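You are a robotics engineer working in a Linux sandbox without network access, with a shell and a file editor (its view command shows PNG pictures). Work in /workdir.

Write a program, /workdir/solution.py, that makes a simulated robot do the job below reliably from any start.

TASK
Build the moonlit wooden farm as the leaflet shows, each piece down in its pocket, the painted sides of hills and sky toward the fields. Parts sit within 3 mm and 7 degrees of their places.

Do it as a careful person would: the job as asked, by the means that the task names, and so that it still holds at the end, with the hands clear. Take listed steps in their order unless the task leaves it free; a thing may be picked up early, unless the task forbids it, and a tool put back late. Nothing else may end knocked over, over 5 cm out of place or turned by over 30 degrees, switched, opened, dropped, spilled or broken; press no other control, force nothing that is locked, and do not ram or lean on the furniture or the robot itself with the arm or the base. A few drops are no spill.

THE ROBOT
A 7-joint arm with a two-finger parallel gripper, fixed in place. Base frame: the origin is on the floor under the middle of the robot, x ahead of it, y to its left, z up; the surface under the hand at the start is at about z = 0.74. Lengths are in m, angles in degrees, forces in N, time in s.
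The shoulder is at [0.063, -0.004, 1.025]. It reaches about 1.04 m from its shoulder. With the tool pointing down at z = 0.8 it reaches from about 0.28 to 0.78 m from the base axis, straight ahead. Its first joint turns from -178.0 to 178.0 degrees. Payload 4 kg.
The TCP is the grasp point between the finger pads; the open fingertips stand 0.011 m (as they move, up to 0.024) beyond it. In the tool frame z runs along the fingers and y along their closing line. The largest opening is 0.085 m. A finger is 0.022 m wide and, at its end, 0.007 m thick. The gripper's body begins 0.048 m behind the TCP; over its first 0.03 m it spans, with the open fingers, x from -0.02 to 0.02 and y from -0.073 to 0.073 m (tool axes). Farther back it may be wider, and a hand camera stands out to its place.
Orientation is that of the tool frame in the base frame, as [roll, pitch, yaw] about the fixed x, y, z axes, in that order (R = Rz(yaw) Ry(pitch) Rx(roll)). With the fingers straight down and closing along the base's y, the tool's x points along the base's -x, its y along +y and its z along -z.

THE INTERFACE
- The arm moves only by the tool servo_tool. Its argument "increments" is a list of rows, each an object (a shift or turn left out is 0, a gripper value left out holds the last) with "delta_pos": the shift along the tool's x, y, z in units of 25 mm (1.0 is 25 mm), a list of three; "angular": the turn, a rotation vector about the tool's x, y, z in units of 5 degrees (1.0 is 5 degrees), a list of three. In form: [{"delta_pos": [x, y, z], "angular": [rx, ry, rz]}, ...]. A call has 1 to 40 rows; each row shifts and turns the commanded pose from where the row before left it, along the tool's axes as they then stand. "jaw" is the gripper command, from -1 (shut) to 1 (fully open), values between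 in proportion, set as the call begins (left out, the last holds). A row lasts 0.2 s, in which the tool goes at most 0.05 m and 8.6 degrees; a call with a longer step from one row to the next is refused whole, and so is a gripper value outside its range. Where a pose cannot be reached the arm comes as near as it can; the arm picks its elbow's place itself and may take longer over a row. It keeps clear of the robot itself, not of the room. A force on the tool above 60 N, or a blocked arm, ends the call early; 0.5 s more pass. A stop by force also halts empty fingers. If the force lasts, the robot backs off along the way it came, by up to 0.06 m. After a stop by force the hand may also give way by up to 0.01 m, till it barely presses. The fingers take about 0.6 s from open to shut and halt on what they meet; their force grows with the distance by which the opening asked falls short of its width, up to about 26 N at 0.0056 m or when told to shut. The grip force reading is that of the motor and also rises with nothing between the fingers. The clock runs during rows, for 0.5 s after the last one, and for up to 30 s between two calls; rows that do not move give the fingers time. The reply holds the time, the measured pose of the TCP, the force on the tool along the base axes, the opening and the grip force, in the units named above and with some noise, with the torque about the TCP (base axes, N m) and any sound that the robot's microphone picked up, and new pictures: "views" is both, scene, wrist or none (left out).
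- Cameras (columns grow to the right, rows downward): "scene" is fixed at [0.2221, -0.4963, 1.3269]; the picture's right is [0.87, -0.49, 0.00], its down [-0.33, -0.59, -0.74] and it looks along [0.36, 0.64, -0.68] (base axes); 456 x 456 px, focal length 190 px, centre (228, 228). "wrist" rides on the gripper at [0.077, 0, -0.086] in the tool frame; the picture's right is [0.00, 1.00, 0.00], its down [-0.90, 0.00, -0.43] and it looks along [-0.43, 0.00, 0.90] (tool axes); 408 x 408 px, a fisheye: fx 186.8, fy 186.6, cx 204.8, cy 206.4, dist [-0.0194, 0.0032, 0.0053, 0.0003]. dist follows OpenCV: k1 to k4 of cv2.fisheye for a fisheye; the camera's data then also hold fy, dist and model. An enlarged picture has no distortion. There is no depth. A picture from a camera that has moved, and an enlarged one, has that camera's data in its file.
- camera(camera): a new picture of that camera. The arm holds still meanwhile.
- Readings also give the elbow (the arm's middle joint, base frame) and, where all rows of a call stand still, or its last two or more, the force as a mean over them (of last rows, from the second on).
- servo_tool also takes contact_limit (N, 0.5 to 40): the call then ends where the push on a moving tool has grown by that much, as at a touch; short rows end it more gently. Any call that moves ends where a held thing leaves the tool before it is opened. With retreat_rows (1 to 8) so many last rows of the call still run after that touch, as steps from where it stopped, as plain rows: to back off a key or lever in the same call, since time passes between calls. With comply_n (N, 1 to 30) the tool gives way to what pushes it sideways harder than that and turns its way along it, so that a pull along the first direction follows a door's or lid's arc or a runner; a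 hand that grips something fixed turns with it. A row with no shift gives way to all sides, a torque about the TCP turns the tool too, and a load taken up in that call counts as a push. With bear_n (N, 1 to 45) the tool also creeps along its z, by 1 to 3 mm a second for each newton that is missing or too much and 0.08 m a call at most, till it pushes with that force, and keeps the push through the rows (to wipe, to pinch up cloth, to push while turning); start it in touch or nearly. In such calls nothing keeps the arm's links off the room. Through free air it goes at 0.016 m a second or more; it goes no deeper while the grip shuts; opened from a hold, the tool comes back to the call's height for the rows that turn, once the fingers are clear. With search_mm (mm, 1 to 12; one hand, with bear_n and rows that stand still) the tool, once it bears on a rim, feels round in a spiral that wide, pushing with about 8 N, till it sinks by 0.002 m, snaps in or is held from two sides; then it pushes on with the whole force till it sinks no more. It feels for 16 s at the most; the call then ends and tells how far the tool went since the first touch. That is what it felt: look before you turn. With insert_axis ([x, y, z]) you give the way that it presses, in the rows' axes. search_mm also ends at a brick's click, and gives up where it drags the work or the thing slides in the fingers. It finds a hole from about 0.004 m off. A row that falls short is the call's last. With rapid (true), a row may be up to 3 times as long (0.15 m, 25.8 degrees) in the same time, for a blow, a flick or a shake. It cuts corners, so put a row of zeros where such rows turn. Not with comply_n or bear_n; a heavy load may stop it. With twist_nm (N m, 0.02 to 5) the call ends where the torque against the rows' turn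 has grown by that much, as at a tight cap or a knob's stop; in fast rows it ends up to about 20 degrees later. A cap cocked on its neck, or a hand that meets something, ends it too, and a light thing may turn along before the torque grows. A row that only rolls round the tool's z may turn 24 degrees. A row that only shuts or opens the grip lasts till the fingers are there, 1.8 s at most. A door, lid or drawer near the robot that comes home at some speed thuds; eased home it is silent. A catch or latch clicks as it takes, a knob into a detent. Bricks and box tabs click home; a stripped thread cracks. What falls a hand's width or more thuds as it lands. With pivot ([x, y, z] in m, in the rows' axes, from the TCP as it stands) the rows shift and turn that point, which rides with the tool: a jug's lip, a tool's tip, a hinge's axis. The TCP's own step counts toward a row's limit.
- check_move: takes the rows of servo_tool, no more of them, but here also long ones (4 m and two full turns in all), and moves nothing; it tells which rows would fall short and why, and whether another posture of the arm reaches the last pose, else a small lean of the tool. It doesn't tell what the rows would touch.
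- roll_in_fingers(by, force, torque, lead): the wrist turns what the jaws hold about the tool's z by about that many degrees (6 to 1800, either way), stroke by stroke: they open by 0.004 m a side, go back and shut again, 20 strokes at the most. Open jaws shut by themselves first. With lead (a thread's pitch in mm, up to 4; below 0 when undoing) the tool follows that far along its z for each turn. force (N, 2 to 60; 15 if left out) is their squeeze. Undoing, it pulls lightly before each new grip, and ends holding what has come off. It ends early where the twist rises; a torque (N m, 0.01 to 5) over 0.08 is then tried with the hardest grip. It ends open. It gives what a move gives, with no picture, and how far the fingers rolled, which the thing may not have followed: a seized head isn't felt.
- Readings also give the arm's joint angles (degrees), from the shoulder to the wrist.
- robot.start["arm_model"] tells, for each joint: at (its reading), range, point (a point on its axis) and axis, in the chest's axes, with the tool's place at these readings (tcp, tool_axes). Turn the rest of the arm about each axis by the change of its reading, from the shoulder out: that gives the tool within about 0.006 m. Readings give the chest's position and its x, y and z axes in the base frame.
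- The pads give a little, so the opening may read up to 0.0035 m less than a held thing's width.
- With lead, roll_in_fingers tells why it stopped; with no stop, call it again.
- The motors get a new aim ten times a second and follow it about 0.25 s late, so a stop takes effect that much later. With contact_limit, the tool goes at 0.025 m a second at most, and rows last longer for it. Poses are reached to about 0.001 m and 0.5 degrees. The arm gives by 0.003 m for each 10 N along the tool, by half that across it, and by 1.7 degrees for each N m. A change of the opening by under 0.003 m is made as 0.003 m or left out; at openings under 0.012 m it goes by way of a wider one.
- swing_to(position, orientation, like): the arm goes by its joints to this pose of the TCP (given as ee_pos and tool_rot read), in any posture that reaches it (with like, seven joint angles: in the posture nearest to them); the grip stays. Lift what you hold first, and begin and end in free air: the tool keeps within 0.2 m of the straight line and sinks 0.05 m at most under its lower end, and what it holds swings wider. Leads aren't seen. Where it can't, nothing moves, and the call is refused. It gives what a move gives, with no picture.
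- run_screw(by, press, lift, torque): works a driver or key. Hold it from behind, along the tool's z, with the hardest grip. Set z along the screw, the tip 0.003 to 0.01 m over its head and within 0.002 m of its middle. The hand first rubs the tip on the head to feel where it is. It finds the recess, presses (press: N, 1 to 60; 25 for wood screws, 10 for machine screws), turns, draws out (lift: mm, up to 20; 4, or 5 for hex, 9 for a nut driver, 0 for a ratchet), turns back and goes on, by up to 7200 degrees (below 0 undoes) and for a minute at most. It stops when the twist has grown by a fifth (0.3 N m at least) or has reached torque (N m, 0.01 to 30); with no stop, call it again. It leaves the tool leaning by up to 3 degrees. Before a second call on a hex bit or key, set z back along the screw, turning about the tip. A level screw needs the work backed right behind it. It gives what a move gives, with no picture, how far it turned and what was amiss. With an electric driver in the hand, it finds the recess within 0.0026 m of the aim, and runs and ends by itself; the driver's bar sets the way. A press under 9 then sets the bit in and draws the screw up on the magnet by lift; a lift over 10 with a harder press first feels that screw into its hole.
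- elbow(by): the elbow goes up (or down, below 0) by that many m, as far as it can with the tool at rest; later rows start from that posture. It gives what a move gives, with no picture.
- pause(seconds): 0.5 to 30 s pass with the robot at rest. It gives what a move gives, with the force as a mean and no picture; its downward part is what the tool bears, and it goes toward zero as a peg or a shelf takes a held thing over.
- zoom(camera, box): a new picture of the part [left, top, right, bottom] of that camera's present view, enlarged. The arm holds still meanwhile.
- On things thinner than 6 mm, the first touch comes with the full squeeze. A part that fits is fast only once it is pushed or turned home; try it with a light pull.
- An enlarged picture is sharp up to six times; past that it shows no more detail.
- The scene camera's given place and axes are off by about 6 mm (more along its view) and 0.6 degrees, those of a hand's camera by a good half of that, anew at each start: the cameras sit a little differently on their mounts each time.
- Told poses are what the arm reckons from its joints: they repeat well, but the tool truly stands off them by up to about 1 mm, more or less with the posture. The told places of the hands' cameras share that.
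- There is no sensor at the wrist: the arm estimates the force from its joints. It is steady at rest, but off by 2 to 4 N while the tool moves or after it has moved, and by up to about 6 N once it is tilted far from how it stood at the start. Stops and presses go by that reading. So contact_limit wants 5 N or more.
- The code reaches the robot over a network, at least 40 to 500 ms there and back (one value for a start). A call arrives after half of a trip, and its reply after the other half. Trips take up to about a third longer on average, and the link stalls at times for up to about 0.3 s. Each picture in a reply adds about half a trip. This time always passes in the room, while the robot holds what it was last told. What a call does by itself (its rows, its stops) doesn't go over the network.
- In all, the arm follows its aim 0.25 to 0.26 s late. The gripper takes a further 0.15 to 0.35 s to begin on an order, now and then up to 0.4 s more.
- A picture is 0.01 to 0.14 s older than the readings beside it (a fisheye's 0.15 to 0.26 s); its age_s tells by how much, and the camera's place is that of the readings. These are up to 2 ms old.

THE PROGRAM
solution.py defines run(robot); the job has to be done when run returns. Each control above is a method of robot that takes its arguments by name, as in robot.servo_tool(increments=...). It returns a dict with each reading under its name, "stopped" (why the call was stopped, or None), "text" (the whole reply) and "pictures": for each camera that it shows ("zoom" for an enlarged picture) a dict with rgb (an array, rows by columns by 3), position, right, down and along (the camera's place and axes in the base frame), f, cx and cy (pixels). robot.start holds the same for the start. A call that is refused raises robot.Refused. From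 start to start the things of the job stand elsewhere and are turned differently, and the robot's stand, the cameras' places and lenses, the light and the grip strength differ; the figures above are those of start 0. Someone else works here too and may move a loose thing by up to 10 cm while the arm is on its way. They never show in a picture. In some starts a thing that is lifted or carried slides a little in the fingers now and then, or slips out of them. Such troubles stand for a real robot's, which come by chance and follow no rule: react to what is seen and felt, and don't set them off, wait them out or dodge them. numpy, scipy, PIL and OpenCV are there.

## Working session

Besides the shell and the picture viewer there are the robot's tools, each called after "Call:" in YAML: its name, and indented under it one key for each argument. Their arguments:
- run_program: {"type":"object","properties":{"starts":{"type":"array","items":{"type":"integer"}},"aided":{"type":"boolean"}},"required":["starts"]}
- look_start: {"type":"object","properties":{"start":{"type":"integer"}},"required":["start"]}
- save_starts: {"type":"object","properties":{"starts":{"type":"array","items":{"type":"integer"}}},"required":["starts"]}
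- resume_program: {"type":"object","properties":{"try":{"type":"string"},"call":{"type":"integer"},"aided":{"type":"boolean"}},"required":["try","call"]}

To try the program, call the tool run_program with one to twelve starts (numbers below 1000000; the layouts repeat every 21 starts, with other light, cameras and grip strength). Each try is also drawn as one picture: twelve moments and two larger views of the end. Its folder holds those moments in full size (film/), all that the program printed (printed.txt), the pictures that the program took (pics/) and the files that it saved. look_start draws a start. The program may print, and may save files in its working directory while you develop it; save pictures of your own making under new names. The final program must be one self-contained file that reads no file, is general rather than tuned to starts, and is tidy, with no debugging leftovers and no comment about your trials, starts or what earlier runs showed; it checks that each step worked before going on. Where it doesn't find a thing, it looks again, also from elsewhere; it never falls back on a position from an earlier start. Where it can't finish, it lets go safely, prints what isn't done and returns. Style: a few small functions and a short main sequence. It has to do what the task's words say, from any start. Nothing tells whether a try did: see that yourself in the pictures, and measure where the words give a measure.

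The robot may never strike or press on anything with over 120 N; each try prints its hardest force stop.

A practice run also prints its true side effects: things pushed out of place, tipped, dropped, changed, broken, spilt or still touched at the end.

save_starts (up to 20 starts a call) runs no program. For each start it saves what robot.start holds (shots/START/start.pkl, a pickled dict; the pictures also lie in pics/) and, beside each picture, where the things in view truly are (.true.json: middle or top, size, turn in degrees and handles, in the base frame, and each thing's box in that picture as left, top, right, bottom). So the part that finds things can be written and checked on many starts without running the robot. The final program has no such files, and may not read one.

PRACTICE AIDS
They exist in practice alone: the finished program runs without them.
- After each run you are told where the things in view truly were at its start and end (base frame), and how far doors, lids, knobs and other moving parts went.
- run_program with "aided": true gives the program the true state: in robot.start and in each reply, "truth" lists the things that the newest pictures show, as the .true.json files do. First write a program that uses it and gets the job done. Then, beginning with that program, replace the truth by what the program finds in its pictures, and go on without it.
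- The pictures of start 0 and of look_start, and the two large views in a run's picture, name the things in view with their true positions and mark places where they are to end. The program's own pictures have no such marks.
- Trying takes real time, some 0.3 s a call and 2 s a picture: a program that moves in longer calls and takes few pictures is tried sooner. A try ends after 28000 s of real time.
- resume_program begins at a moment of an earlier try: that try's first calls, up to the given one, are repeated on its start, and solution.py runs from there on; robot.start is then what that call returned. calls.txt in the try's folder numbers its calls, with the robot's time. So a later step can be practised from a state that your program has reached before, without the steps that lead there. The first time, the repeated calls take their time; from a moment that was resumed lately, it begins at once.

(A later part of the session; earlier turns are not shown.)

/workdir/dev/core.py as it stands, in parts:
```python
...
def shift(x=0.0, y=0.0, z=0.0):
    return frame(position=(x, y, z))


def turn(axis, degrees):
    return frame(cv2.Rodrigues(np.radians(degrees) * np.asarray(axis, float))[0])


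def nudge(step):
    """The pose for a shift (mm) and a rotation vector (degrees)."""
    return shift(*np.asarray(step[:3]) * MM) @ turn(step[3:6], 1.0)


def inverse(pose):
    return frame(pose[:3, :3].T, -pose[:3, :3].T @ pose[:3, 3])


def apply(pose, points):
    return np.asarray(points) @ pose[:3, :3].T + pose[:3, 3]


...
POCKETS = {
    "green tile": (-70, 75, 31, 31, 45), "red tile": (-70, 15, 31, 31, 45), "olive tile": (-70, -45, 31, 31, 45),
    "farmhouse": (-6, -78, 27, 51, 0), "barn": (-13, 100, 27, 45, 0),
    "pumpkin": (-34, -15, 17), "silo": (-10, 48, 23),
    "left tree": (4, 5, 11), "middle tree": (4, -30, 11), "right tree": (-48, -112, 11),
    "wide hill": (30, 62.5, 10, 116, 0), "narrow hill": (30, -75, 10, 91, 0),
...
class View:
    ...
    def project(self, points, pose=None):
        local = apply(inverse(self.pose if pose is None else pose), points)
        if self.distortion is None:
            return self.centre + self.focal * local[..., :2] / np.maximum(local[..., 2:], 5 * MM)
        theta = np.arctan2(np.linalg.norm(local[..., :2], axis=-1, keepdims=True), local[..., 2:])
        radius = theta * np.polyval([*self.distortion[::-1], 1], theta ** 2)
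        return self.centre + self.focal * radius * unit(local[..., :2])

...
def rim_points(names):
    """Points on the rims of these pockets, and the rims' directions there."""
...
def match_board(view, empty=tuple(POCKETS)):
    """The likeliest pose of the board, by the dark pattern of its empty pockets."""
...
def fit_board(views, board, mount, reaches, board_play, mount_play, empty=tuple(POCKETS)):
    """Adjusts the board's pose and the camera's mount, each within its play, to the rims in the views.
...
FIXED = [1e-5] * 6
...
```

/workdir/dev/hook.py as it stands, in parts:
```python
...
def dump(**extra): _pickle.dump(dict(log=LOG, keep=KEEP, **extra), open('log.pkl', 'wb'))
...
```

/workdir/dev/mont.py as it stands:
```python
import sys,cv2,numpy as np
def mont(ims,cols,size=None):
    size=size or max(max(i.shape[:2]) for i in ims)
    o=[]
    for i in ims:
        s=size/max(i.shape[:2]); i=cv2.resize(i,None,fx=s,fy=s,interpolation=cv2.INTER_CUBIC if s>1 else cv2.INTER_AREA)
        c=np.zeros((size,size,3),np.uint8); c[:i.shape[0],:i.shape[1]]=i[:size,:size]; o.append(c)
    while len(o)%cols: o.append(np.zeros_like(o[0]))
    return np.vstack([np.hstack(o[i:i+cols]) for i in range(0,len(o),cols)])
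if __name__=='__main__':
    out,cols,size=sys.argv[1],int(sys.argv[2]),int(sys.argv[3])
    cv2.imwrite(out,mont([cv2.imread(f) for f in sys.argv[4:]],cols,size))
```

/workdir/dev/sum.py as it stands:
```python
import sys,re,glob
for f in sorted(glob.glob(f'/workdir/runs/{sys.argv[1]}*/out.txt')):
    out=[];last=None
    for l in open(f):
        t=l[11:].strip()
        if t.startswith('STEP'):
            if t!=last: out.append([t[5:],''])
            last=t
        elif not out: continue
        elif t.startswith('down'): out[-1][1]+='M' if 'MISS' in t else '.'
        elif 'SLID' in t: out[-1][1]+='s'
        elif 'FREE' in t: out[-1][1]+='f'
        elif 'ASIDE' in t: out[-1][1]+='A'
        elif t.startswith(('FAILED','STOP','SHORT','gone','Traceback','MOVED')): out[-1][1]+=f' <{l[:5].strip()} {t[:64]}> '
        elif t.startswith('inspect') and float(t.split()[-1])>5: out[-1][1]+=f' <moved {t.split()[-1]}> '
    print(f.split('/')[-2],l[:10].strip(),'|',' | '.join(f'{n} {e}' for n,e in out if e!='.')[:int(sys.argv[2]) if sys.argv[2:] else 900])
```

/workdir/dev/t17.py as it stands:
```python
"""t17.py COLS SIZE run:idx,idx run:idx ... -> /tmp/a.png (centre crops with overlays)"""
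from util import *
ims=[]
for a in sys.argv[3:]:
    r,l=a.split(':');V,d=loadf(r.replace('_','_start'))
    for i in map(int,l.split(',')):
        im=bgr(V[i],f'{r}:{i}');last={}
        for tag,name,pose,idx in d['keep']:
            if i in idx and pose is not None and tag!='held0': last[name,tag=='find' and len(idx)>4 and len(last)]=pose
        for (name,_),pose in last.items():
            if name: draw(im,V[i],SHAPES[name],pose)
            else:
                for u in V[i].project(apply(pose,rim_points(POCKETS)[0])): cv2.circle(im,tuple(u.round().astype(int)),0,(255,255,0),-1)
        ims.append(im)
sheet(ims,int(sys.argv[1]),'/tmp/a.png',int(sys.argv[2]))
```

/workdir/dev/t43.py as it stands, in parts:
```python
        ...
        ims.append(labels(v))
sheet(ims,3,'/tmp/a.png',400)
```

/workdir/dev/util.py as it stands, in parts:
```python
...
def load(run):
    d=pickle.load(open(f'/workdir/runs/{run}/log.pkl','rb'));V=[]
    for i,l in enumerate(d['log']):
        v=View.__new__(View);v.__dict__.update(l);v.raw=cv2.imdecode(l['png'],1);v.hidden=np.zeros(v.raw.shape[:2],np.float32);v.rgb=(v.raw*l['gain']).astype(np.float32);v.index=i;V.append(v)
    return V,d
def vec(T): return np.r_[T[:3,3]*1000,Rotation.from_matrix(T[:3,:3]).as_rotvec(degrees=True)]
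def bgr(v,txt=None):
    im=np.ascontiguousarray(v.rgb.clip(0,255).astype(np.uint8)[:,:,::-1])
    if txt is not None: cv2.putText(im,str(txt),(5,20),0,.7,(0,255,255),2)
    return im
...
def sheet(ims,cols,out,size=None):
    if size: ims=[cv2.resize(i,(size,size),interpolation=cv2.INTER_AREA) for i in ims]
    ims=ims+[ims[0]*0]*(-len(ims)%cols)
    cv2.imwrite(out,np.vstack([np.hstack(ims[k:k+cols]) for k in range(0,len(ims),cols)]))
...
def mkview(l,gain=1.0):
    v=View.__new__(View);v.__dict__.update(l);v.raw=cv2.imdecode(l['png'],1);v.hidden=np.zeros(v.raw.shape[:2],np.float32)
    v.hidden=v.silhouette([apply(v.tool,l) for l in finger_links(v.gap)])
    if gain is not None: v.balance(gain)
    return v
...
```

```bash
cd /workdir/dev; cat > t50.py <<'EOF'
"""collect calibration views of runs 022+ into cals.pkl"""
from util import *
out={}
for f in sorted(glob.glob('/workdir/runs/02[1-8]*/log.pkl')):
    d=pickle.load(open(f,'rb'));r=f.split('/')[-2]
    l=[x for x in open(f.replace('log.pkl','out.txt')) if 'CAL' in x]
    if not l: continue
    n=int(l[0].split()[1][1:])
    out[r]=d['log'][n-9:n+1]
pickle.dump(out,open('cals.pkl','wb'));print(len(out))
EOF
OMP_NUM_THREADS=1 python3 t50.py; cat > t51.py <<'EOF'
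from util import *
C=pickle.load(open('cals.pkl','rb'))
for r in sys.argv[1:]:
    V=[mkview(l) for l in C[r.replace('_','_start')]]
    v=V[0];v.pose=v.told;views=V[1:]
    B0,_,sh=fit_board([v],match_board(v),np.eye(4),(5,4,2),(10,10,10,1,1,3),FIXED)
    print(r,'first',round(sh,2),vec(B0))
    B,M=B0,np.eye(4)
    for some,reaches in ((views[:6],(5,4,3)),(views,(4,3,2,1,1)))*2:
        B,M,sh=fit_board(some,B,M,reaches,(10,10,2,.1,.1,2),(4,4,4,.5,.5,.5));print('  ',round(sh,3),vec(M),vec(B))
    print([round(fit_board([v],B,M,(1,),FIXED,FIXED)[2],2) for v in views])
EOF
OMP_NUM_THREADS=1 python3 t51.py 028_121 028_120 027_115 022_67 022_68 022_71
```

```text
65
028_121 first 1.0 [ 405.68 -410.02  768.44    0.2    -0.18  -45.56]
   0.957 [ 2.87  2.51  1.99 -0.21  0.43 -0.2 ] [ 401.08 -412.83  767.85   -0.17    0.15  -45.29]
   0.873 [ 3.43  0.03  1.74 -0.25  0.26 -0.28] [ 402.78 -414.2   767.04   -0.08   -0.33  -45.29]
   0.957 [ 2.87  2.51  1.99 -0.21  0.43 -0.2 ] [ 401.08 -412.83  767.85   -0.17    0.14  -45.29]
   0.872 [ 3.42  0.03  1.75 -0.25  0.26 -0.28] [ 402.78 -414.19  767.04   -0.07   -0.33  -45.29]
[np.float64(0.82), np.float64(0.98), np.float64(0.97), np.float64(0.98), np.float64(0.97), np.float64(0.99), np.float64(0.37), np.float64(0.06), np.float64(0.99)]
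028_120 first 1.0 [ 437.26 -232.98  764.58   -0.21   -0.05  -45.27]
   0.98 [ 2.17 -3.02 -3.6  -0.09 -0.22 -0.35] [ 440.34 -234.    767.51    0.06    0.03  -45.  ]
   0.907 [ 3.33 -2.28 -3.74  0.   -0.24 -0.2 ] [ 439.53 -235.01  767.87   -0.12   -0.15  -45.14]
   0.979 [ 2.18 -3.02 -3.6  -0.08 -0.22 -0.35] [ 440.35 -234.01  767.51    0.06    0.02  -45.  ]
   0.905 [ 3.32 -2.28 -3.74  0.   -0.23 -0.2 ] [ 439.53 -235.02  767.87   -0.13   -0.16  -45.14]
[np.float64(1.0), np.float64(1.0), np.float64(0.49), np.float64(1.0), np.float64(0.97), np.float64(0.99), np.float64(0.97), np.float64(0.97), np.float64(0.98)]
027_115 first 1.0 [ 404.94 -341.71  772.46   -0.04   -0.11  -45.06]
   0.985 [-1.67  0.94  5.37  0.08 -0.18 -0.22] [ 405.19 -338.44  767.35    0.15   -0.17  -44.95]
   0.92 [-0.97  0.04  5.28  0.04 -0.11 -0.04] [ 404.62 -339.85  766.78    0.11    0.11  -45.08]
   0.985 [-1.67  0.94  5.37  0.08 -0.18 -0.22] [ 405.19 -338.43  767.35    0.15   -0.17  -44.95]
   0.919 [-0.95  0.04  5.28  0.04 -0.11 -0.04] [ 404.62 -339.85  766.78    0.12    0.12  -45.08]
[np.float64(0.51), np.float64(1.0), np.float64(1.0), np.float64(0.99), np.float64(0.99), np.float64(1.0), np.float64(0.98), np.float64(0.98), np.float64(0.99)]
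022_67 first 0.98 [426.82  -6.8  764.87   0.    -0.09   0.04]
   0.983 [-2.7   0.25 -1.43 -0.29  0.16  0.11] [425.71  -4.28 766.53  -0.15   0.1   -0.02]
   0.938 [-3.04 -0.61 -1.59 -0.31  0.14  0.04] [426.42  -3.77 766.19  -0.04   0.09   0.01]
   0.983 [-2.69  0.26 -1.43 -0.29  0.16  0.11] [425.69  -4.29 766.53  -0.15   0.11  -0.02]
   0.942 [-3.05 -0.6  -1.59 -0.31  0.14  0.04] [426.42  -3.77 766.19  -0.04   0.08   0.01]
[np.float64(1.0), np.float64(1.0), np.float64(1.0), np.float64(0.97), np.float64(0.99), np.float64(1.0), np.float64(0.28), np.float64(0.98), np.float64(0.76)]
022_68 first 1.0 [ 401.1  -268.97  760.68    0.15   -0.24  -44.89]
   0.979 [-2.47 -3.4  -6.5  -0.22  0.03  0.01] [ 404.55 -268.22  767.14    0.15   -0.    -44.92]
   0.962 [-1.81 -3.55 -6.43 -0.26  0.12  0.21] [ 403.54 -269.38  767.14   -0.03    0.01  -45.08]
   0.979 [-2.48 -3.38 -6.5  -0.22  0.03  0.01] [ 404.54 -268.22  767.15    0.15   -0.    -44.92]
   0.961 [-1.8  -3.54 -6.44 -0.26  0.12  0.21] [ 403.54 -269.38  767.15   -0.03    0.    -45.07]
[np.float64(0.96), np.float64(0.99), np.float64(0.91), np.float64(1.0), np.float64(0.98), np.float64(0.99), np.float64(0.99), np.float64(0.97), np.float64(0.98)]
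022_71 first 1.0 [ 407.57 -410.24  774.3     0.02   -0.3   -44.94]
   0.982 [ 0.41 -1.49  6.31 -0.58 -0.07  0.22] [ 405.02 -409.25  767.9     0.16    0.18  -45.15]
   0.957 [ 0.51 -0.99  6.27 -0.49  0.03  0.23] [ 404.4  -409.67  767.91   -0.02    0.1   -45.11]
   0.981 [ 0.4  -1.49  6.31 -0.58 -0.07  0.22] [ 405.02 -409.25  767.91    0.16    0.18  -45.15]
   0.957 [ 0.5  -0.99  6.26 -0.49  0.03  0.23] [ 404.4  -409.67  767.91   -0.03    0.1   -45.11]
[np.float64(0.99), np.float64(0.92), np.float64(1.0), np.float64(0.99), np.float64(0.9), np.float64(0.99), np.float64(0.97), np.float64(0.97), np.float64(0.99)]
```

```bash
cd /workdir/dev; cat > t52.py <<'EOF'
from util import *
C=pickle.load(open('cals.pkl','rb'))
ims=[]
for r in sys.argv[1:]:
    V=[mkview(l) for l in C[r.replace('_','_start')]]
    v=V[0];v.pose=v.told;views=V[1:]
    B0,_,sh=fit_board([v],match_board(v),np.eye(4),(5,4,2),(10,10,10,1,1,3),FIXED)
    B,M=B0,np.eye(4)
    for some,reaches in ((views[:6],(5,4,3)),(views,(4,3,2,1,1))):
        B,M,sh=fit_board(some,B,M,reaches,(10,10,2,.1,.1,2),(4,4,4,.5,.5,.5))
    print(r,round(sh,3),vec(M),vec(B))
    for v in views:
        b,_,s=fit_board([v],B,M,(8,6,4,3,2,1),(10,10,10,1e-5,1e-5,3),FIXED);print('   ',round(s,2),vec(inverse(B)@b), round(v.time,1))
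        if r==sys.argv[1]:
            im=bgr(v)
            for u in v.project(apply(B,rim_points(POCKETS)[0])): cv2.circle(im,tuple(u.round().astype(int)),1,(255,255,0),-1)
            ims.append(im)
sheet(ims,3,'/tmp/a.png',480)
EOF
OMP_NUM_THREADS=1 python3 t52.py 028_121 028_120 027_115 022_67 028_122
```

```text
028_121 0.873 [ 3.43  0.03  1.74 -0.25  0.26 -0.28] [ 402.78 -414.2   767.04   -0.08   -0.33  -45.29]
    1.0 [-0.29  0.06  1.36 -0.    0.   -0.01] 19.8
    0.99 [0.25 0.32 0.33 0.   0.   0.03] 23.4
    0.99 [ 0.26 -0.2  -0.59 -0.    0.   -0.06] 26.9
    0.99 [ 0.04 -0.4   0.14  0.    0.    0.01] 30.1
    0.99 [ 0.    0.67  0.03 -0.    0.    0.01] 33.6
    0.99 [-0.11 -0.04  0.32  0.    0.    0.  ] 36.6
    0.98 [ 0.    6.03  0.01  0.    0.   -0.04] 46.3
    0.98 [-5.95  2.4  -0.19  0.    0.   -0.05] 60.3
    0.98 [-0.05  0.05  0.17 -0.    0.   -0.03] 68.9
028_120 0.907 [ 3.33 -2.28 -3.74  0.   -0.24 -0.2 ] [ 439.53 -235.01  767.87   -0.12   -0.15  -45.14]
    1.0 [0.2  0.21 0.03 0.   0.   0.02] 25.1
    1.0 [ 0.05 -0.23  0.18  0.   -0.   -0.06] 28.4
    1.0 [-0.83  0.17 -0.08  0.    0.    0.1 ] 31.7
    1.0 [-0.01 -0.23  0.22  0.    0.   -0.02] 35.0
    0.98 [-0.04  0.03 -0.19  0.    0.   -0.02] 38.2
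    0.98 [-0.02  0.04 -0.32  0.   -0.   -0.02] 40.9
    0.97 [-0.05  0.01  0.23 -0.    0.    0.09] 50.0
    0.97 [ 0.02  0.01 -0.12 -0.   -0.    0.04] 63.8
    0.98 [0.05 0.1  0.2  0.   0.   0.04] 72.1
027_115 0.92 [-0.97  0.04  5.28  0.04 -0.11 -0.04] [ 404.62 -339.85  766.78    0.11    0.11  -45.08]
    1.0 [ 0.71  0.84  0.45  0.   -0.    0.17] 19.8
    1.0 [ 0.09 -0.17  0.15 -0.   -0.   -0.08] 23.6
    0.99 [-0.2   0.46  0.09 -0.   -0.   -0.03] 27.3
    0.99 [ 0.07 -0.23  0.4  -0.   -0.    0.01] 33.4
    0.99 [ 0.03  0.06 -0.05  0.   -0.   -0.02] 37.1
    1.0 [-0.02 -0.1   0.34  0.   -0.    0.01] 40.1
    0.98 [ 0.03 -0.05 -0.02  0.    0.    0.  ] 49.5
    0.98 [-0.02 -0.07 -0.2  -0.    0.    0.08] 64.0
    0.98 [ 0.05  0.22  0.22  0.   -0.    0.02] 73.0
022_67 0.938 [-3.04 -0.61 -1.59 -0.31  0.14  0.04] [426.42  -3.77 766.19  -0.04   0.09   0.01]
    1.0 [-0.16  0.18  0.09 -0.    0.   -0.08] 22.7
    1.0 [-0.13 -0.1   0.08 -0.   -0.    0.05] 25.6
    1.0 [ 0.34 -0.19 -0.34 -0.    0.    0.1 ] 28.5
    0.98 [ 0.07 -0.11 -0.04  0.    0.    0.04] 30.9
    0.99 [ 0.16  0.55  0.74 -0.    0.    0.  ] 33.8
    1.0 [ 0.   -0.05  0.45 -0.    0.    0.04] 35.9
    0.98 [ 0.54  0.73  0.52 -0.   -0.    0.04] 44.4
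    0.98 [-0.06 -0.    0.22  0.   -0.   -0.01] 57.6
    0.99 [ 0.39  0.01 -0.06 -0.    0.    0.02] 65.3
028_122 0.988 [-1.85  2.23  1.21 -0.05 -0.39  0.11] [ 404.89 -268.78  767.44   -0.04   -0.02  -45.04]
    1.0 [ 0.09 -0.13  0.13  0.    0.   -0.09] 17.9
    0.99 [-0.04  0.06 -0.2  -0.   -0.   -0.03] 20.8
    1.0 [-0.08  0.05 -0.14  0.    0.    0.07] 23.6
    0.99 [-0.04  0.09 -0.06  0.    0.    0.  ] 26.3
    0.98 [-0.01  0.12 -0.06 -0.    0.    0.  ] 29.2
    0.99 [ 0.1  -0.05  0.14  0.   -0.   -0.01] 31.4
    0.97 [-0.04  0.06  0.12 -0.    0.    0.02] 39.9
    0.99 [ 0.06 -0.1   0.01  0.    0.   -0.03] 53.1
    0.97 [-0.07  0.17  0.19  0.    0.   -0.01] 60.8
```

Call:
save_starts:
  starts: [121]

```text
shots/121: start.pkl, pics/000_scene.true.json, pics/000_wrist.true.json
```

```bash
cd /workdir/dev; cat > t53.py <<'EOF'
from util import *
C=pickle.load(open('cals.pkl','rb'));rng=np.random.default_rng(0)
def cal(V,second,first=(5,4,3)):
    v=V[0];views=V[1:];v.pose=v.told
    B,M=B0,np.eye(4)
    for some,reaches in ((views[:6],first),(views,second)):
        B,M,sh=fit_board(some,B,M,reaches,(10,10,2,.1,.1,2),(4,4,4,.5,.5,.5))
    return sh,B,M
half=int(sys.argv[1])
for r in list(C)[half::2]:
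    V=[mkview(l,None) for l in C[r]]
    for v in V: v.rgb=v.raw.astype(np.float32);v.told0=v.told
    v=V[0];v.pose=v.told;Bm=match_board(v)
    B0=fit_board([v],Bm,np.eye(4),(5,4,2),(10,10,10,1,1,3),FIXED)[0];B00=B0
    ref=cal(V,(10,7,4,3,2,1,1));row=[ref[0],cal(V,(4,3,2,1,1))[0]]
    for k in range(3):
        E=nudge(rng.normal(size=6)*(4,4,7,.4,.4,.4))
        for v in V: v.told=v.told0@ref[2]@inverse(E)
        B0=V[0].told@inverse(V[0].told0)@B00;B0=shift(*B0[:3,3])@turn(Z,np.degrees(np.arctan2(B0[1,0],B0[0,0])))
        row+=[cal(V,s,f)[0]-ref[0] for s,f in (((4,3,2,1,1),(5,4,3)),((10,7,4,3,2,1,1),(5,4,3)),((10,7,4,3,2,1,1),(8,5,3)))]
    print(r,np.round(row,2),flush=True)
EOF
(OMP_NUM_THREADS=1 python3 t53.py 0 > /tmp/o0 & OMP_NUM_THREADS=1 python3 t53.py 1 > /tmp/o1; wait); cat /tmp/o0 /tmp/o1 | sed 's/-0\. / 0. /g' | awk '{s=$0; if (s ~ /-0\.[0-9]/) print}'; cat /tmp/o0 /tmp/o1 | wc -l; grep 121 /tmp/o0 /tmp/o1
```

```text
021_start25 [ 0.97  0.97 -0.46  0.    0.    0.    0.    0.    0.    0.    0.  ]
024_start0 [ 0.97  0.96 -0.01  0.    0.    0.    0.   -0.01  0.   -0.01 -0.01]
026_start100 [ 0.99  0.99  0.    0.    0.    0.    0.    0.   -0.56  0.    0.  ]
022_start71 [ 0.96  0.96  0.    0.01  0.   -0.56  0.    0.    0.    0.    0.  ]
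026_start102 [ 0.99  0.99  0.    0.    0.    0.    0.    0.   -0.58  0.    0.  ]
027_start108 [ 0.99  0.99  0.    0.    0.   -0.53  0.    0.    0.    0.    0.  ]
028_start113 [ 0.99  0.99 -0.59  0.    0.    0.    0.    0.    0.    0.    0.  ]
028_start120 [ 0.91  0.91 -0.01  0.    0.    0.    0.   -0.01 -0.01  0.    0.  ]
65
/tmp/o0:028_start121 [ 0.79  0.87  0.08 -0.    0.    0.08 -0.    0.    0.08 -0.   -0.  ]
```

```bash
cd /workdir/dev; sed -i 's/(views,(4,3,2,1,1))/(views,(10,7,4,3,2,1,1))/' t52.py; OMP_NUM_THREADS=1 python3 t52.py 028_121; python3 - <<'EOF'
import json,pickle,numpy as np
for s in (121,16):
    d=pickle.load(open(f'/workdir/shots/{s}/start.pkl','rb'))
    print(s,d['chest position'],d['chest axes'],d['ee_pos'],d['tool_rot'],d['joint angles'])
    p=d['pictures']['wrist'];print({k:v for k,v in p.items() if k!='rgb'})
    for x in json.load(open(f'/workdir/shots/{s}/pics/000_scene.true.json'))['things']:
        if 'sky' in x['name'] or 'plank' in x['name']: print(x)
EOF
```

```text
028_121 0.79 [-0.03  1.94  2.48 -0.33  0.42 -0.56] [ 403.47 -410.42  767.3     0.24    0.16  -45.  ]
    0.99 [-0.88 -0.84 -0.27 -0.    0.   -0.06] 19.8
    0.99 [ 0.13  0.35  0.22  0.   -0.    0.02] 23.4
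    1.0 [ 1.29 -0.33  0.98 -0.   -0.    0.  ] 26.9
    0.98 [ 0.06  0.1  -0.2  -0.   -0.    0.04] 30.1
    0.99 [ 0.05  0.   -0.03 -0.   -0.    0.01] 33.6
    0.99 [-0.2  -0.1  -0.19 -0.   -0.    0.  ] 36.6
    0.98 [-0.03 -0.04  0.25  0.   -0.   -0.01] 46.3
    0.98 [-0.09  0.01  0.04 -0.    0.    0.01] 60.3
    0.98 [ 0.03  0.04 -0.06 -0.   -0.   -0.03] 68.9
121 [-0.0001, 0.0, 1.0247] [[1.0, -0.0002, 0.0], [0.0002, 1.0, 0.0], [0.0, 0.0, 1.0]] [0.3352, -0.3147, 1.0564] [179.8, 0.1, 179.6] [-49.2, 15.3, -0.1, 86.6, -0.2, 78.2, -131.2]
{'position': array([ 0.2582, -0.3149,  1.1416]), 'right': array([0.009 , 1.    , 0.0027]), 'down': array([ 0.9029, -0.0092,  0.4299]), 'along': array([ 0.4298, -0.0014, -0.9029]), 'f': 186.8, 'cx': 204.8, 'cy': 206.4, 'fy': 186.6, 'dist': array([-0.0194,  0.0032,  0.0053,  0.0003]), 'model': 'fisheye', 'age_s': 0.235}
{'name': 'night sky panel', 'centre': [0.685, -0.295, 0.823], 'size': [0.24, 0.009, 0.139], 'yaw': -135.0, 'tilt': 0, 'foot_top_z': [0.753, 0.892], 'box': [265, 144, 307, 206]}
16 [0.0, 0.0001, 1.0247] [[1.0, -0.0002, 0.0], [0.0002, 1.0, 0.0], [0.0, 0.0, 1.0]] [0.0522, -0.4567, 1.0422] [-180.0, 0.0, -180.0] [-90.6, 20.8, 0.7, 81.4, -0.3, 77.8, -88.7]
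{'position': array([-0.0246, -0.4561,  1.127 ]), 'right': array([ 1.0e-04,  1.0e+00, -1.1e-03]), 'down': array([9.028e-01, 4.000e-04, 4.301e-01]), 'along': array([ 0.4301, -0.0011, -0.9028]), 'f': 186.8, 'cx': 204.8, 'cy': 206.4, 'fy': 186.6, 'dist': array([-0.0194,  0.0032,  0.0053,  0.0003]), 'model': 'fisheye', 'age_s': 0.195}
{'name': 'night sky panel', 'centre': [0.685, -0.295, 0.823], 'size': [0.24, 0.009, 0.139], 'yaw': -135.0, 'tilt': 0, 'foot_top_z': [0.753, 0.892], 'box': [317, 212, 408, 251]}
```

```bash
cd /workdir; python3 dev/sum.py 028 2500 | grep -E "119|127|120|125" | sed -E 's/<[0-9]+ SHORT[^>]*>//g; s/<[0-9]+ STOP None[^>]*>//g; s/the held thing left the tool[^>]*>/SLIP>/g'; awk '/STEP pumpkin/{f=1} /STEP silo/{f=0} f' runs/028_start119/out.txt | cut -c1-170 | head -40
```

```text
028_start119 1734 v293 | pumpkin MMMMMM <464 FAILED the pumpkin does not go in>  <469 STOP stopped in row 12: SLIP>       . | silo  <moved 5.68> A.A.s. | chimney  <1067 STOP stopped in row 4: SLIP>    <1067 FAILED stopped in row 4: SLIP> A.A.. | olive hill  <1373 STOP stopped in row 10: SLIP>  <1373 FAILED stopped in row 10: SLIP>     . | sky f        M    fMsMMsMs.
028_start120 1597 v268 | olive tile M. | silo Ms. | farmhouse roof  <590 STOP stopped in row 7: SLIP>    <590 FAILED stopped in row 7: SLIP>     . | barn roof  <700 STOP stopped in row 7: SLIP>    <700 FAILED stopped in row 7: SLIP> . | right tree A.As.. | narrow hill sMMMMf. | olive hill  <1315 STOP stopped in row 2: SLIP>  <1315 FAILED stopped in row 2: SLIP>     .
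028_start121 3413 v562 | green tile AfM.A <275 FAILED the green tile has moved> A <298 FAILED the green tile has moved> A <319 FAILED the green tile has moved> A <341 FAILED the green tile has moved>  | red tile  <moved 6.34> .sM. | olive tile s. | barn      <611 FAILED the fingers met something beside the barn>  <moved 48.69> . | farmhouse roof MMM. | barn roof MMMM <1017 FAILED the barn roof does not go in> . <moved 6.72>  <1082 STOP stopped in row 8: SLIP>    <1082 FAILED stopped in row 8: SLIP>     A <1151 FAILED the barn roof has moved> A <1190 FAILED the barn roof has moved> A <1227 FAILED the barn roof has moved> A <1266 FAILED the barn roof has moved>  | left tree  <moved 61.48> fM. | middle tree  <moved 68.11> fMMMM. | right tree  <moved 5.77> . | chimney Ms. | green tile AfMMM. <1791 FAILED the sky does not sit home> Af. <moved 5.29>  <1882 FAILED the sky has moved> fM. <1997 FAILED the sky does not sit home>  <moved 5.40> M.  . | barn roof A <2204 FAILED the barn roof has moved> A <2245 FAILED the barn roof has moved> A <2285 FAILED the barn roof has moved> A <2325 FAILED the barn roof has moved> A <2415 FAILED the barn roof has moved> A <2453 FAILED the barn roof has moved> A <2493 FAILED the barn roof has moved> A <2532 FAILED the barn roof has moved>     A <2616 FAILED the barn roof has moved> A <2656 FAILED the barn roof has moved> A <2696 FAILED the barn roof has moved> A <2734 FAILED the barn roof has moved>  | narrow hill  <moved 5.14> . | sky s. <3092 FAILED review olive hill>  <3109 FAILED review chimney>  <3129 FAILED review right tree>  <3146 FAILED review middle tree>  <3164 FAILED review left tree>    <3172 FAILED review farmhouse roof>  <3190 FAILED review dome>        <3196 FAILED review silo
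028_start125 1617 v285 | olive tile M. | barn  <353 FAILED the barn has moved>  <moved 73.53> . | pumpkin  <moved 8.00> . | right tree A.. | chimney . <1004 FAILED the sky does not sit home> ..     <1149 gone sky 9.15>  | wide hill  <moved 7.34> .. | moon . <1439 FAILED the moon does not sit home> .
028_start126 1256 v220 | olive tile s. | barn roof  <moved 8.07> . | chimney A.A.. | moon M.
028_start127 1989 v316 | green tile A <177 STOP stopped in row 3: SLIP>  <177 FAILED stopped in row 3: SLIP>     A. <326 FAILED the sky does not sit home> . | red tile  <moved 10.88> s.. | farmhouse M. | silo A.A.. | middle tree A.As... | right tree A.A.s.
  343 v58  STEP pumpkin
  362 v61    inspect 0.89 0.89 [  59.9 -359.4  -19.6] tilt 0 moved 0.64
  362 v61    plan 23.26 [ 0.7 -2.7 35.6] pitch 10.00 twist 1 -5
  372 v62    grip 0.90 0.08 gap 25.90 27.00 [-0.7  0.   0.8 -0.1 -0.1 -0. ]
  379 v63    inhand 0.70 0.67 0.70  foot [-1.6  0.1 -1.2] rot [ 0.2 -0.1 -0. ] gap 25.70
  379 v64    board 1.00 [0.05, -0.3, 0.0, -0.01]
  390 v64    down n 4 [ -1.8   0.3 -10.5] [-1.2  0.5 -6.1] [-2.6, 2.7, -0.2] j3 1.60 MISS
  393 v65    inhand 0.79 0.75 0.70  foot [-0.4  0.1 -0.3] rot [ 0.2 -0.1 -0. ] gap 25.70
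  393 v66    board 1.00 [-0.08, -0.04, 0.0, -0.01]
  404 v66    down n 3 [ -2.1  -0.1 -10.9] [-1.3  0.2 -6.8] [-0.8, 2.4, 1.0] j3 2.30 MISS
  407 v67    inhand 0.80 0.75 0.71  foot [ 0.2 -0.1  0.1] rot [ 0.2 -0.1 -0. ] gap 25.70
  407 v68    board 0.99 [0.3, -0.09, 0.0, 0.01]
  417 v68    down n 3 [ -1.6   0.1 -10.9] [-1.2 -0.1 -6.9] [-2.2, 1.1, 2.7] j3 2.90 MISS
  421 v69    inhand 0.81 0.77 0.71  foot [-0.1 -0.  -0. ] rot [ 0.2 -0.1 -0. ] gap 25.70
  421 v70    board 0.99 [-0.09, 0.17, 0.0, 0.01]
  434 v70    down n 7 [ -2.   -0.1 -11.6] [-1.6  0.5 -6.2] [-2.3, 3.0, 0.7] j3 3.70 MISS
  438 v71    inhand 0.81 0.77 0.71  foot [-0.2 -0.  -0.1] rot [ 0.2 -0.1 -0. ] gap 25.70
  438 v72    board 0.99 [-0.03, -0.01, 0.0, -0.01]
  452 v72    down n 7 [ -1.5   0.2 -11.2] [-1.  -0.1 -6.6] [-2.3, 1.5, 0.5] j3 3.30 MISS
  455 v73    inhand 0.82 0.78 0.72  foot [-0.1 -0.1 -0. ] rot [ 0.2 -0.1 -0. ] gap 25.70
  455 v74    board 0.99 [0.08, 0.15, 0.0, -0.0]
  464 v74    down n 2 [ -1.9   0.4 -10.8] [-1.2  0.5 -7.4] [-2.4, 2.4, -1.4] j3 4.10 MISS
  464 v74    FAILED the pumpkin does not go in
  469 v74    STOP stopped in row 12: the held thing left the tool; the commanded pose is now the measured one [-2.5, 1.0, -0.2] []
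  469 v74    SHORT 10.16 0.14 [-59.7, 41.6, 6.6, 95.6, -0.5, 51.8, 20.2]
  470 v74  STEP pumpkin
  488 v78    STOP None [-0.4, 2.9, 0.5] []
  488 v78    SHORT 28.61 1.22 [-9.3, 62.3, -13.5, 1.1, 13.1, 101.5, 0.0]
  496 v82    shows 0.78 0.85 0.90 0.79 0.85
  513 v85    inspect 0.49 0.69 [  -8.2 -194.7  -24.7] tilt 6 moved 1.31
  513 v85    plan 28.81 [-2.8 -0.  35.6] pitch 10.00 twist 27 -5
  533 v86    grip 0.54 0.12 gap 26.50 27.00 [-0.3  0.  -0.8  0.   0.   0. ]
  540 v87    inhand 0.22 0.15 0.23  foot [-0.1  0.4 -0.1] rot [0. 0. 0.] gap 26.50
  540 v88    board 1.00 [0.1, -0.25, 0.0, 0.02]
  550 v88    down n 2 [ -2.2  -0.1 -11.2] [-1.1 -0.1 -1.3] [-2.2, 2.6, 1.1] j3 8.80 
  557 v90    seat 0.69 0.69 [-2.2  1.3 -0.5] [ 3.8  2.  -0.4]
```

```bash
cd /workdir/dev; OMP_NUM_THREADS=1 python3 t17.py 4 400 028_119:61,62,63,73,83,84,85,86,87,89,90,293; cat ../src/20_kit.py
```

```text
# ---------------------------------------------------------------- the kit (sizes in mm)

TABLE_Z = 0.74
MAT_TOP, RACK_TOP, BOARD_TOP, RACK_DEPTH = 8.7 * MM, 22 * MM, 28 * MM, 10 * MM

# In the board's frame x runs from the fields to the sky and y to the left.
# A pocket is (x, y, diameter) or (x, y, depth, width, turn).
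POCKETS = {
    "green tile": (-70, 75, 31, 31, 45), "red tile": (-70, 15, 31, 31, 45), "olive tile": (-70, -45, 31, 31, 45),
    "farmhouse": (-6, -78, 27, 51, 0), "barn": (-13, 100, 27, 45, 0),
    "pumpkin": (-34, -15, 17), "silo": (-10, 48, 23),
    "left tree": (4, 5, 11), "middle tree": (4, -30, 11), "right tree": (-48, -112, 11),
    "wide hill": (30, 62.5, 10, 116, 0), "narrow hill": (30, -75, 10, 91, 0),
    "olive hill": (52, 0, 10, 241, 0), "moon": (71, -35, 9, 13, 0), "sky": (90, 0, 10, 241, 0),
}


def ring(radius, height, count=24):
    angles = np.linspace(0, 2 * np.pi, count, endpoint=False)
    return np.c_[radius * np.cos(angles), radius * np.sin(angles), np.full(count, height)]


def box(xs, ys, zs):
    return np.array(list(itertools.product(xs, ys, zs))) * MM


def block(depth, width, bottom, top):
    return box((-depth / 2, depth / 2), (-width / 2, width / 2), (bottom, top))


def bevelled(depth, width, height, bevel=0.9):
    return np.vstack([block(depth - 2 * x, width - 2 * y, z, height - z) for x, y, z in bevel * (1 - np.eye(3))])


def lathed(*profile):
    return np.vstack([ring(radius, height) for radius, height in profile]) * MM


def gabled(length, *profile):
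    return np.vstack([block(2 * half, length, height, height)[::2] for half, height in profile])


class Shape:
    """A kind of piece, as painted convex solids above its foot.

    It looks alike after a turn by 360 / folds (0: round), sinks so far into its pocket, can lie at these
    tilts about its y axis, and has holds for the fingers: (turn of the closing line from x, width, y, z).
    """

    def __init__(self, *solids, folds, sink, tilts, holds):
        self.solids, self.paint, self.folds, self.sink, self.holds = solids, solids[0][0], folds, sink * MM, holds
        self.twins = [turn(Z, yaw) for yaw in range(0, 360, 360 // (folds or 24))]
        self.body = [points for paint, points in solids if paint == self.paint]
        self.points = np.vstack([points for _, points in solids])
        lines = [np.linspace(points[:, None], points, 12).reshape(-1, 3) for _, points in solids if len(points) < 40]
        self.cloud = np.unique(np.vstack([self.points, *lines]).round(3), axis=0)
        self.size = np.ptp(self.points, axis=0)
        self.middle, self.long = Z * self.size[2] / 2, self.size[1] > 0.2
        self.radius = np.linalg.norm(self.points - self.middle, axis=1).max()
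        self.self_righting = (0, 20, 35) if self.size[2] < self.size[0] else [0]
        self.small = bool(self.radius < 0.05)
        self.rests = [turn(Y, tilt) for tilt in (0, *tilts)] + [turn(X, 90)] * (folds == 2 and self.small)


def tile(paint):
    return Shape((paint, bevelled(29.8, 29.8, 18.1)), folds=4, sink=8, tilts=[90], holds=[(0, 30, 0, 14), (90, 30, 0, 14)])


def house(paint, width, height):
    return Shape((paint, bevelled(25.8, width - 0.2, height)), ("wood", block(10, 20, height, height + 5)),
                 folds=2, sink=8, tilts=(90, 180), holds=[(0, 26, 0, 24), (90, width, 0, 24)])


def roof(paint, length, tilts, *profile):
    return Shape((paint, gabled(length - 0.45, (15.75, 0), (16, 7.8), *profile)),
                 folds=2, sink=5, tilts=tilts, holds=[(0, 32, 0, 5), (90, length, 0, 10)])


def panel(paint, holds, *skyline):
    posts = [box((-4.5, 4.5), [y], (0, top)) for y, top in skyline]
    return Shape(*[(paint, np.vstack(pair)) for pair in zip(posts, posts[1:])],
                 folds=1, sink=8, tilts=(90, -90), holds=[(0, 9, *hold) for hold in holds])


SHAPES = {
    "green tile": tile("green"), "red tile": tile("red"), "olive tile": tile("olive"),
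    "farmhouse": house("white", 50, 40), "barn": house("red", 44, 36),
    "pumpkin": Shape(("orange", lathed((8.5, 9), (12.3, 13), (13.5, 20), (11.7, 26), (5, 29.5))),
                     ("orange", lathed((7.2, 0), (8, 0.8), (8, 9))), ("green", lathed((2, 29), (2, 35))),
                     folds=0, sink=8, tilts=[80], holds=[(0, 27, 0, 20)]),
    "silo": Shape(("white", lathed((10, 0), (11, 1), (11, 55), (10, 56))), ("wood", lathed((4, 56), (4, 62))),
                  folds=0, sink=8, tilts=[90], holds=[(0, 22, 0, 36)]),
    "dome": Shape(("grey", lathed((12.6, 0), (13, 0.4), (12.9, 10.2), (9, 17), (0.3, 22.4))),
                  folds=0, sink=6, tilts=(120, 90, 150), holds=[(0, 26, 0, 7)]),
    "farmhouse roof": roof("grey", 56, [132], (0.7, 24.9)), "barn roof": roof("brown", 50, (122, 150), (10, 17.8), (0.5, 22.9)),
    "tree": Shape(("leaf", lathed((7, 17), (12.8, 22.8), (13, 32), (2.2, 65.7))), ("bark", lathed((5, 0), (5, 18))),
                  folds=0, sink=8, tilts=[108], holds=[(0, 26, 0, 27)]),
    "chimney": Shape(("red", bevelled(11.8, 11.8, 28, 0.75)), folds=4, sink=15, tilts=[90], holds=[(0, 12, 0, 22), (90, 12, 0, 22)]),
    "wide hill": panel("green", [(10, 57)], (-57.4, 36.4), (-5, 64.3), (20, 72.4), (57.4, 74.2)),
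    "narrow hill": panel("green", [(-8, 57)], (-45, 72), (-18, 68.8), (10, 59.8), (45, 37.6)),
    "olive hill": panel("olive", [(55, 86), (38, 85), (-95, 83)], (-119.8, 95.8), (-55, 82.6), (-15, 82.6), (45, 93.4), (80, 92.2), (119.8, 79)),
    "moon": Shape(("white", lathed((19.7, -3.8), (19.7, 3.8))[:, ::-1] + 116.5 * MM * Z), ("navy", block(7.8, 11.7, 0, 98)),
                  folds=2, sink=8, tilts=[90], holds=[(0, 8, 0, 116), (90, 40, 0, 116)]),
    "sky": panel("navy", [(0, 127), (-75, 123)], (-119.8, 129), (-80, 137.2), (-35, 141.4), (35, 141.4), (80, 137.2), (119.8, 129)),
}

# The leaflet's steps, and for the pieces that sit on another one, that one and the height on it.
FARMYARD = ["green tile", "red tile", "olive tile", "farmhouse", "barn", "pumpkin", "silo", "dome", "farmhouse roof",
            "barn roof", "left tree", "middle tree", "right tree", "chimney"]
STEPS = FARMYARD + ["wide hill", "narrow hill", "olive hill", "moon", "sky"]
STACKED = {"dome": ("silo", 56), "farmhouse roof": ("farmhouse", 40), "barn roof": ("barn", 36),
           "chimney": ("farmhouse roof", 10)}
TOP_HEAVY = ["olive hill", "moon", "sky"]

BOARD = block(210, 280, -20, 0)
RACK = box((-106, 110), (-130, 130), (-14, 0))
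LEAFLET = gabled(424, (130, 0), (4, 277)) + 128 * MM * X
```

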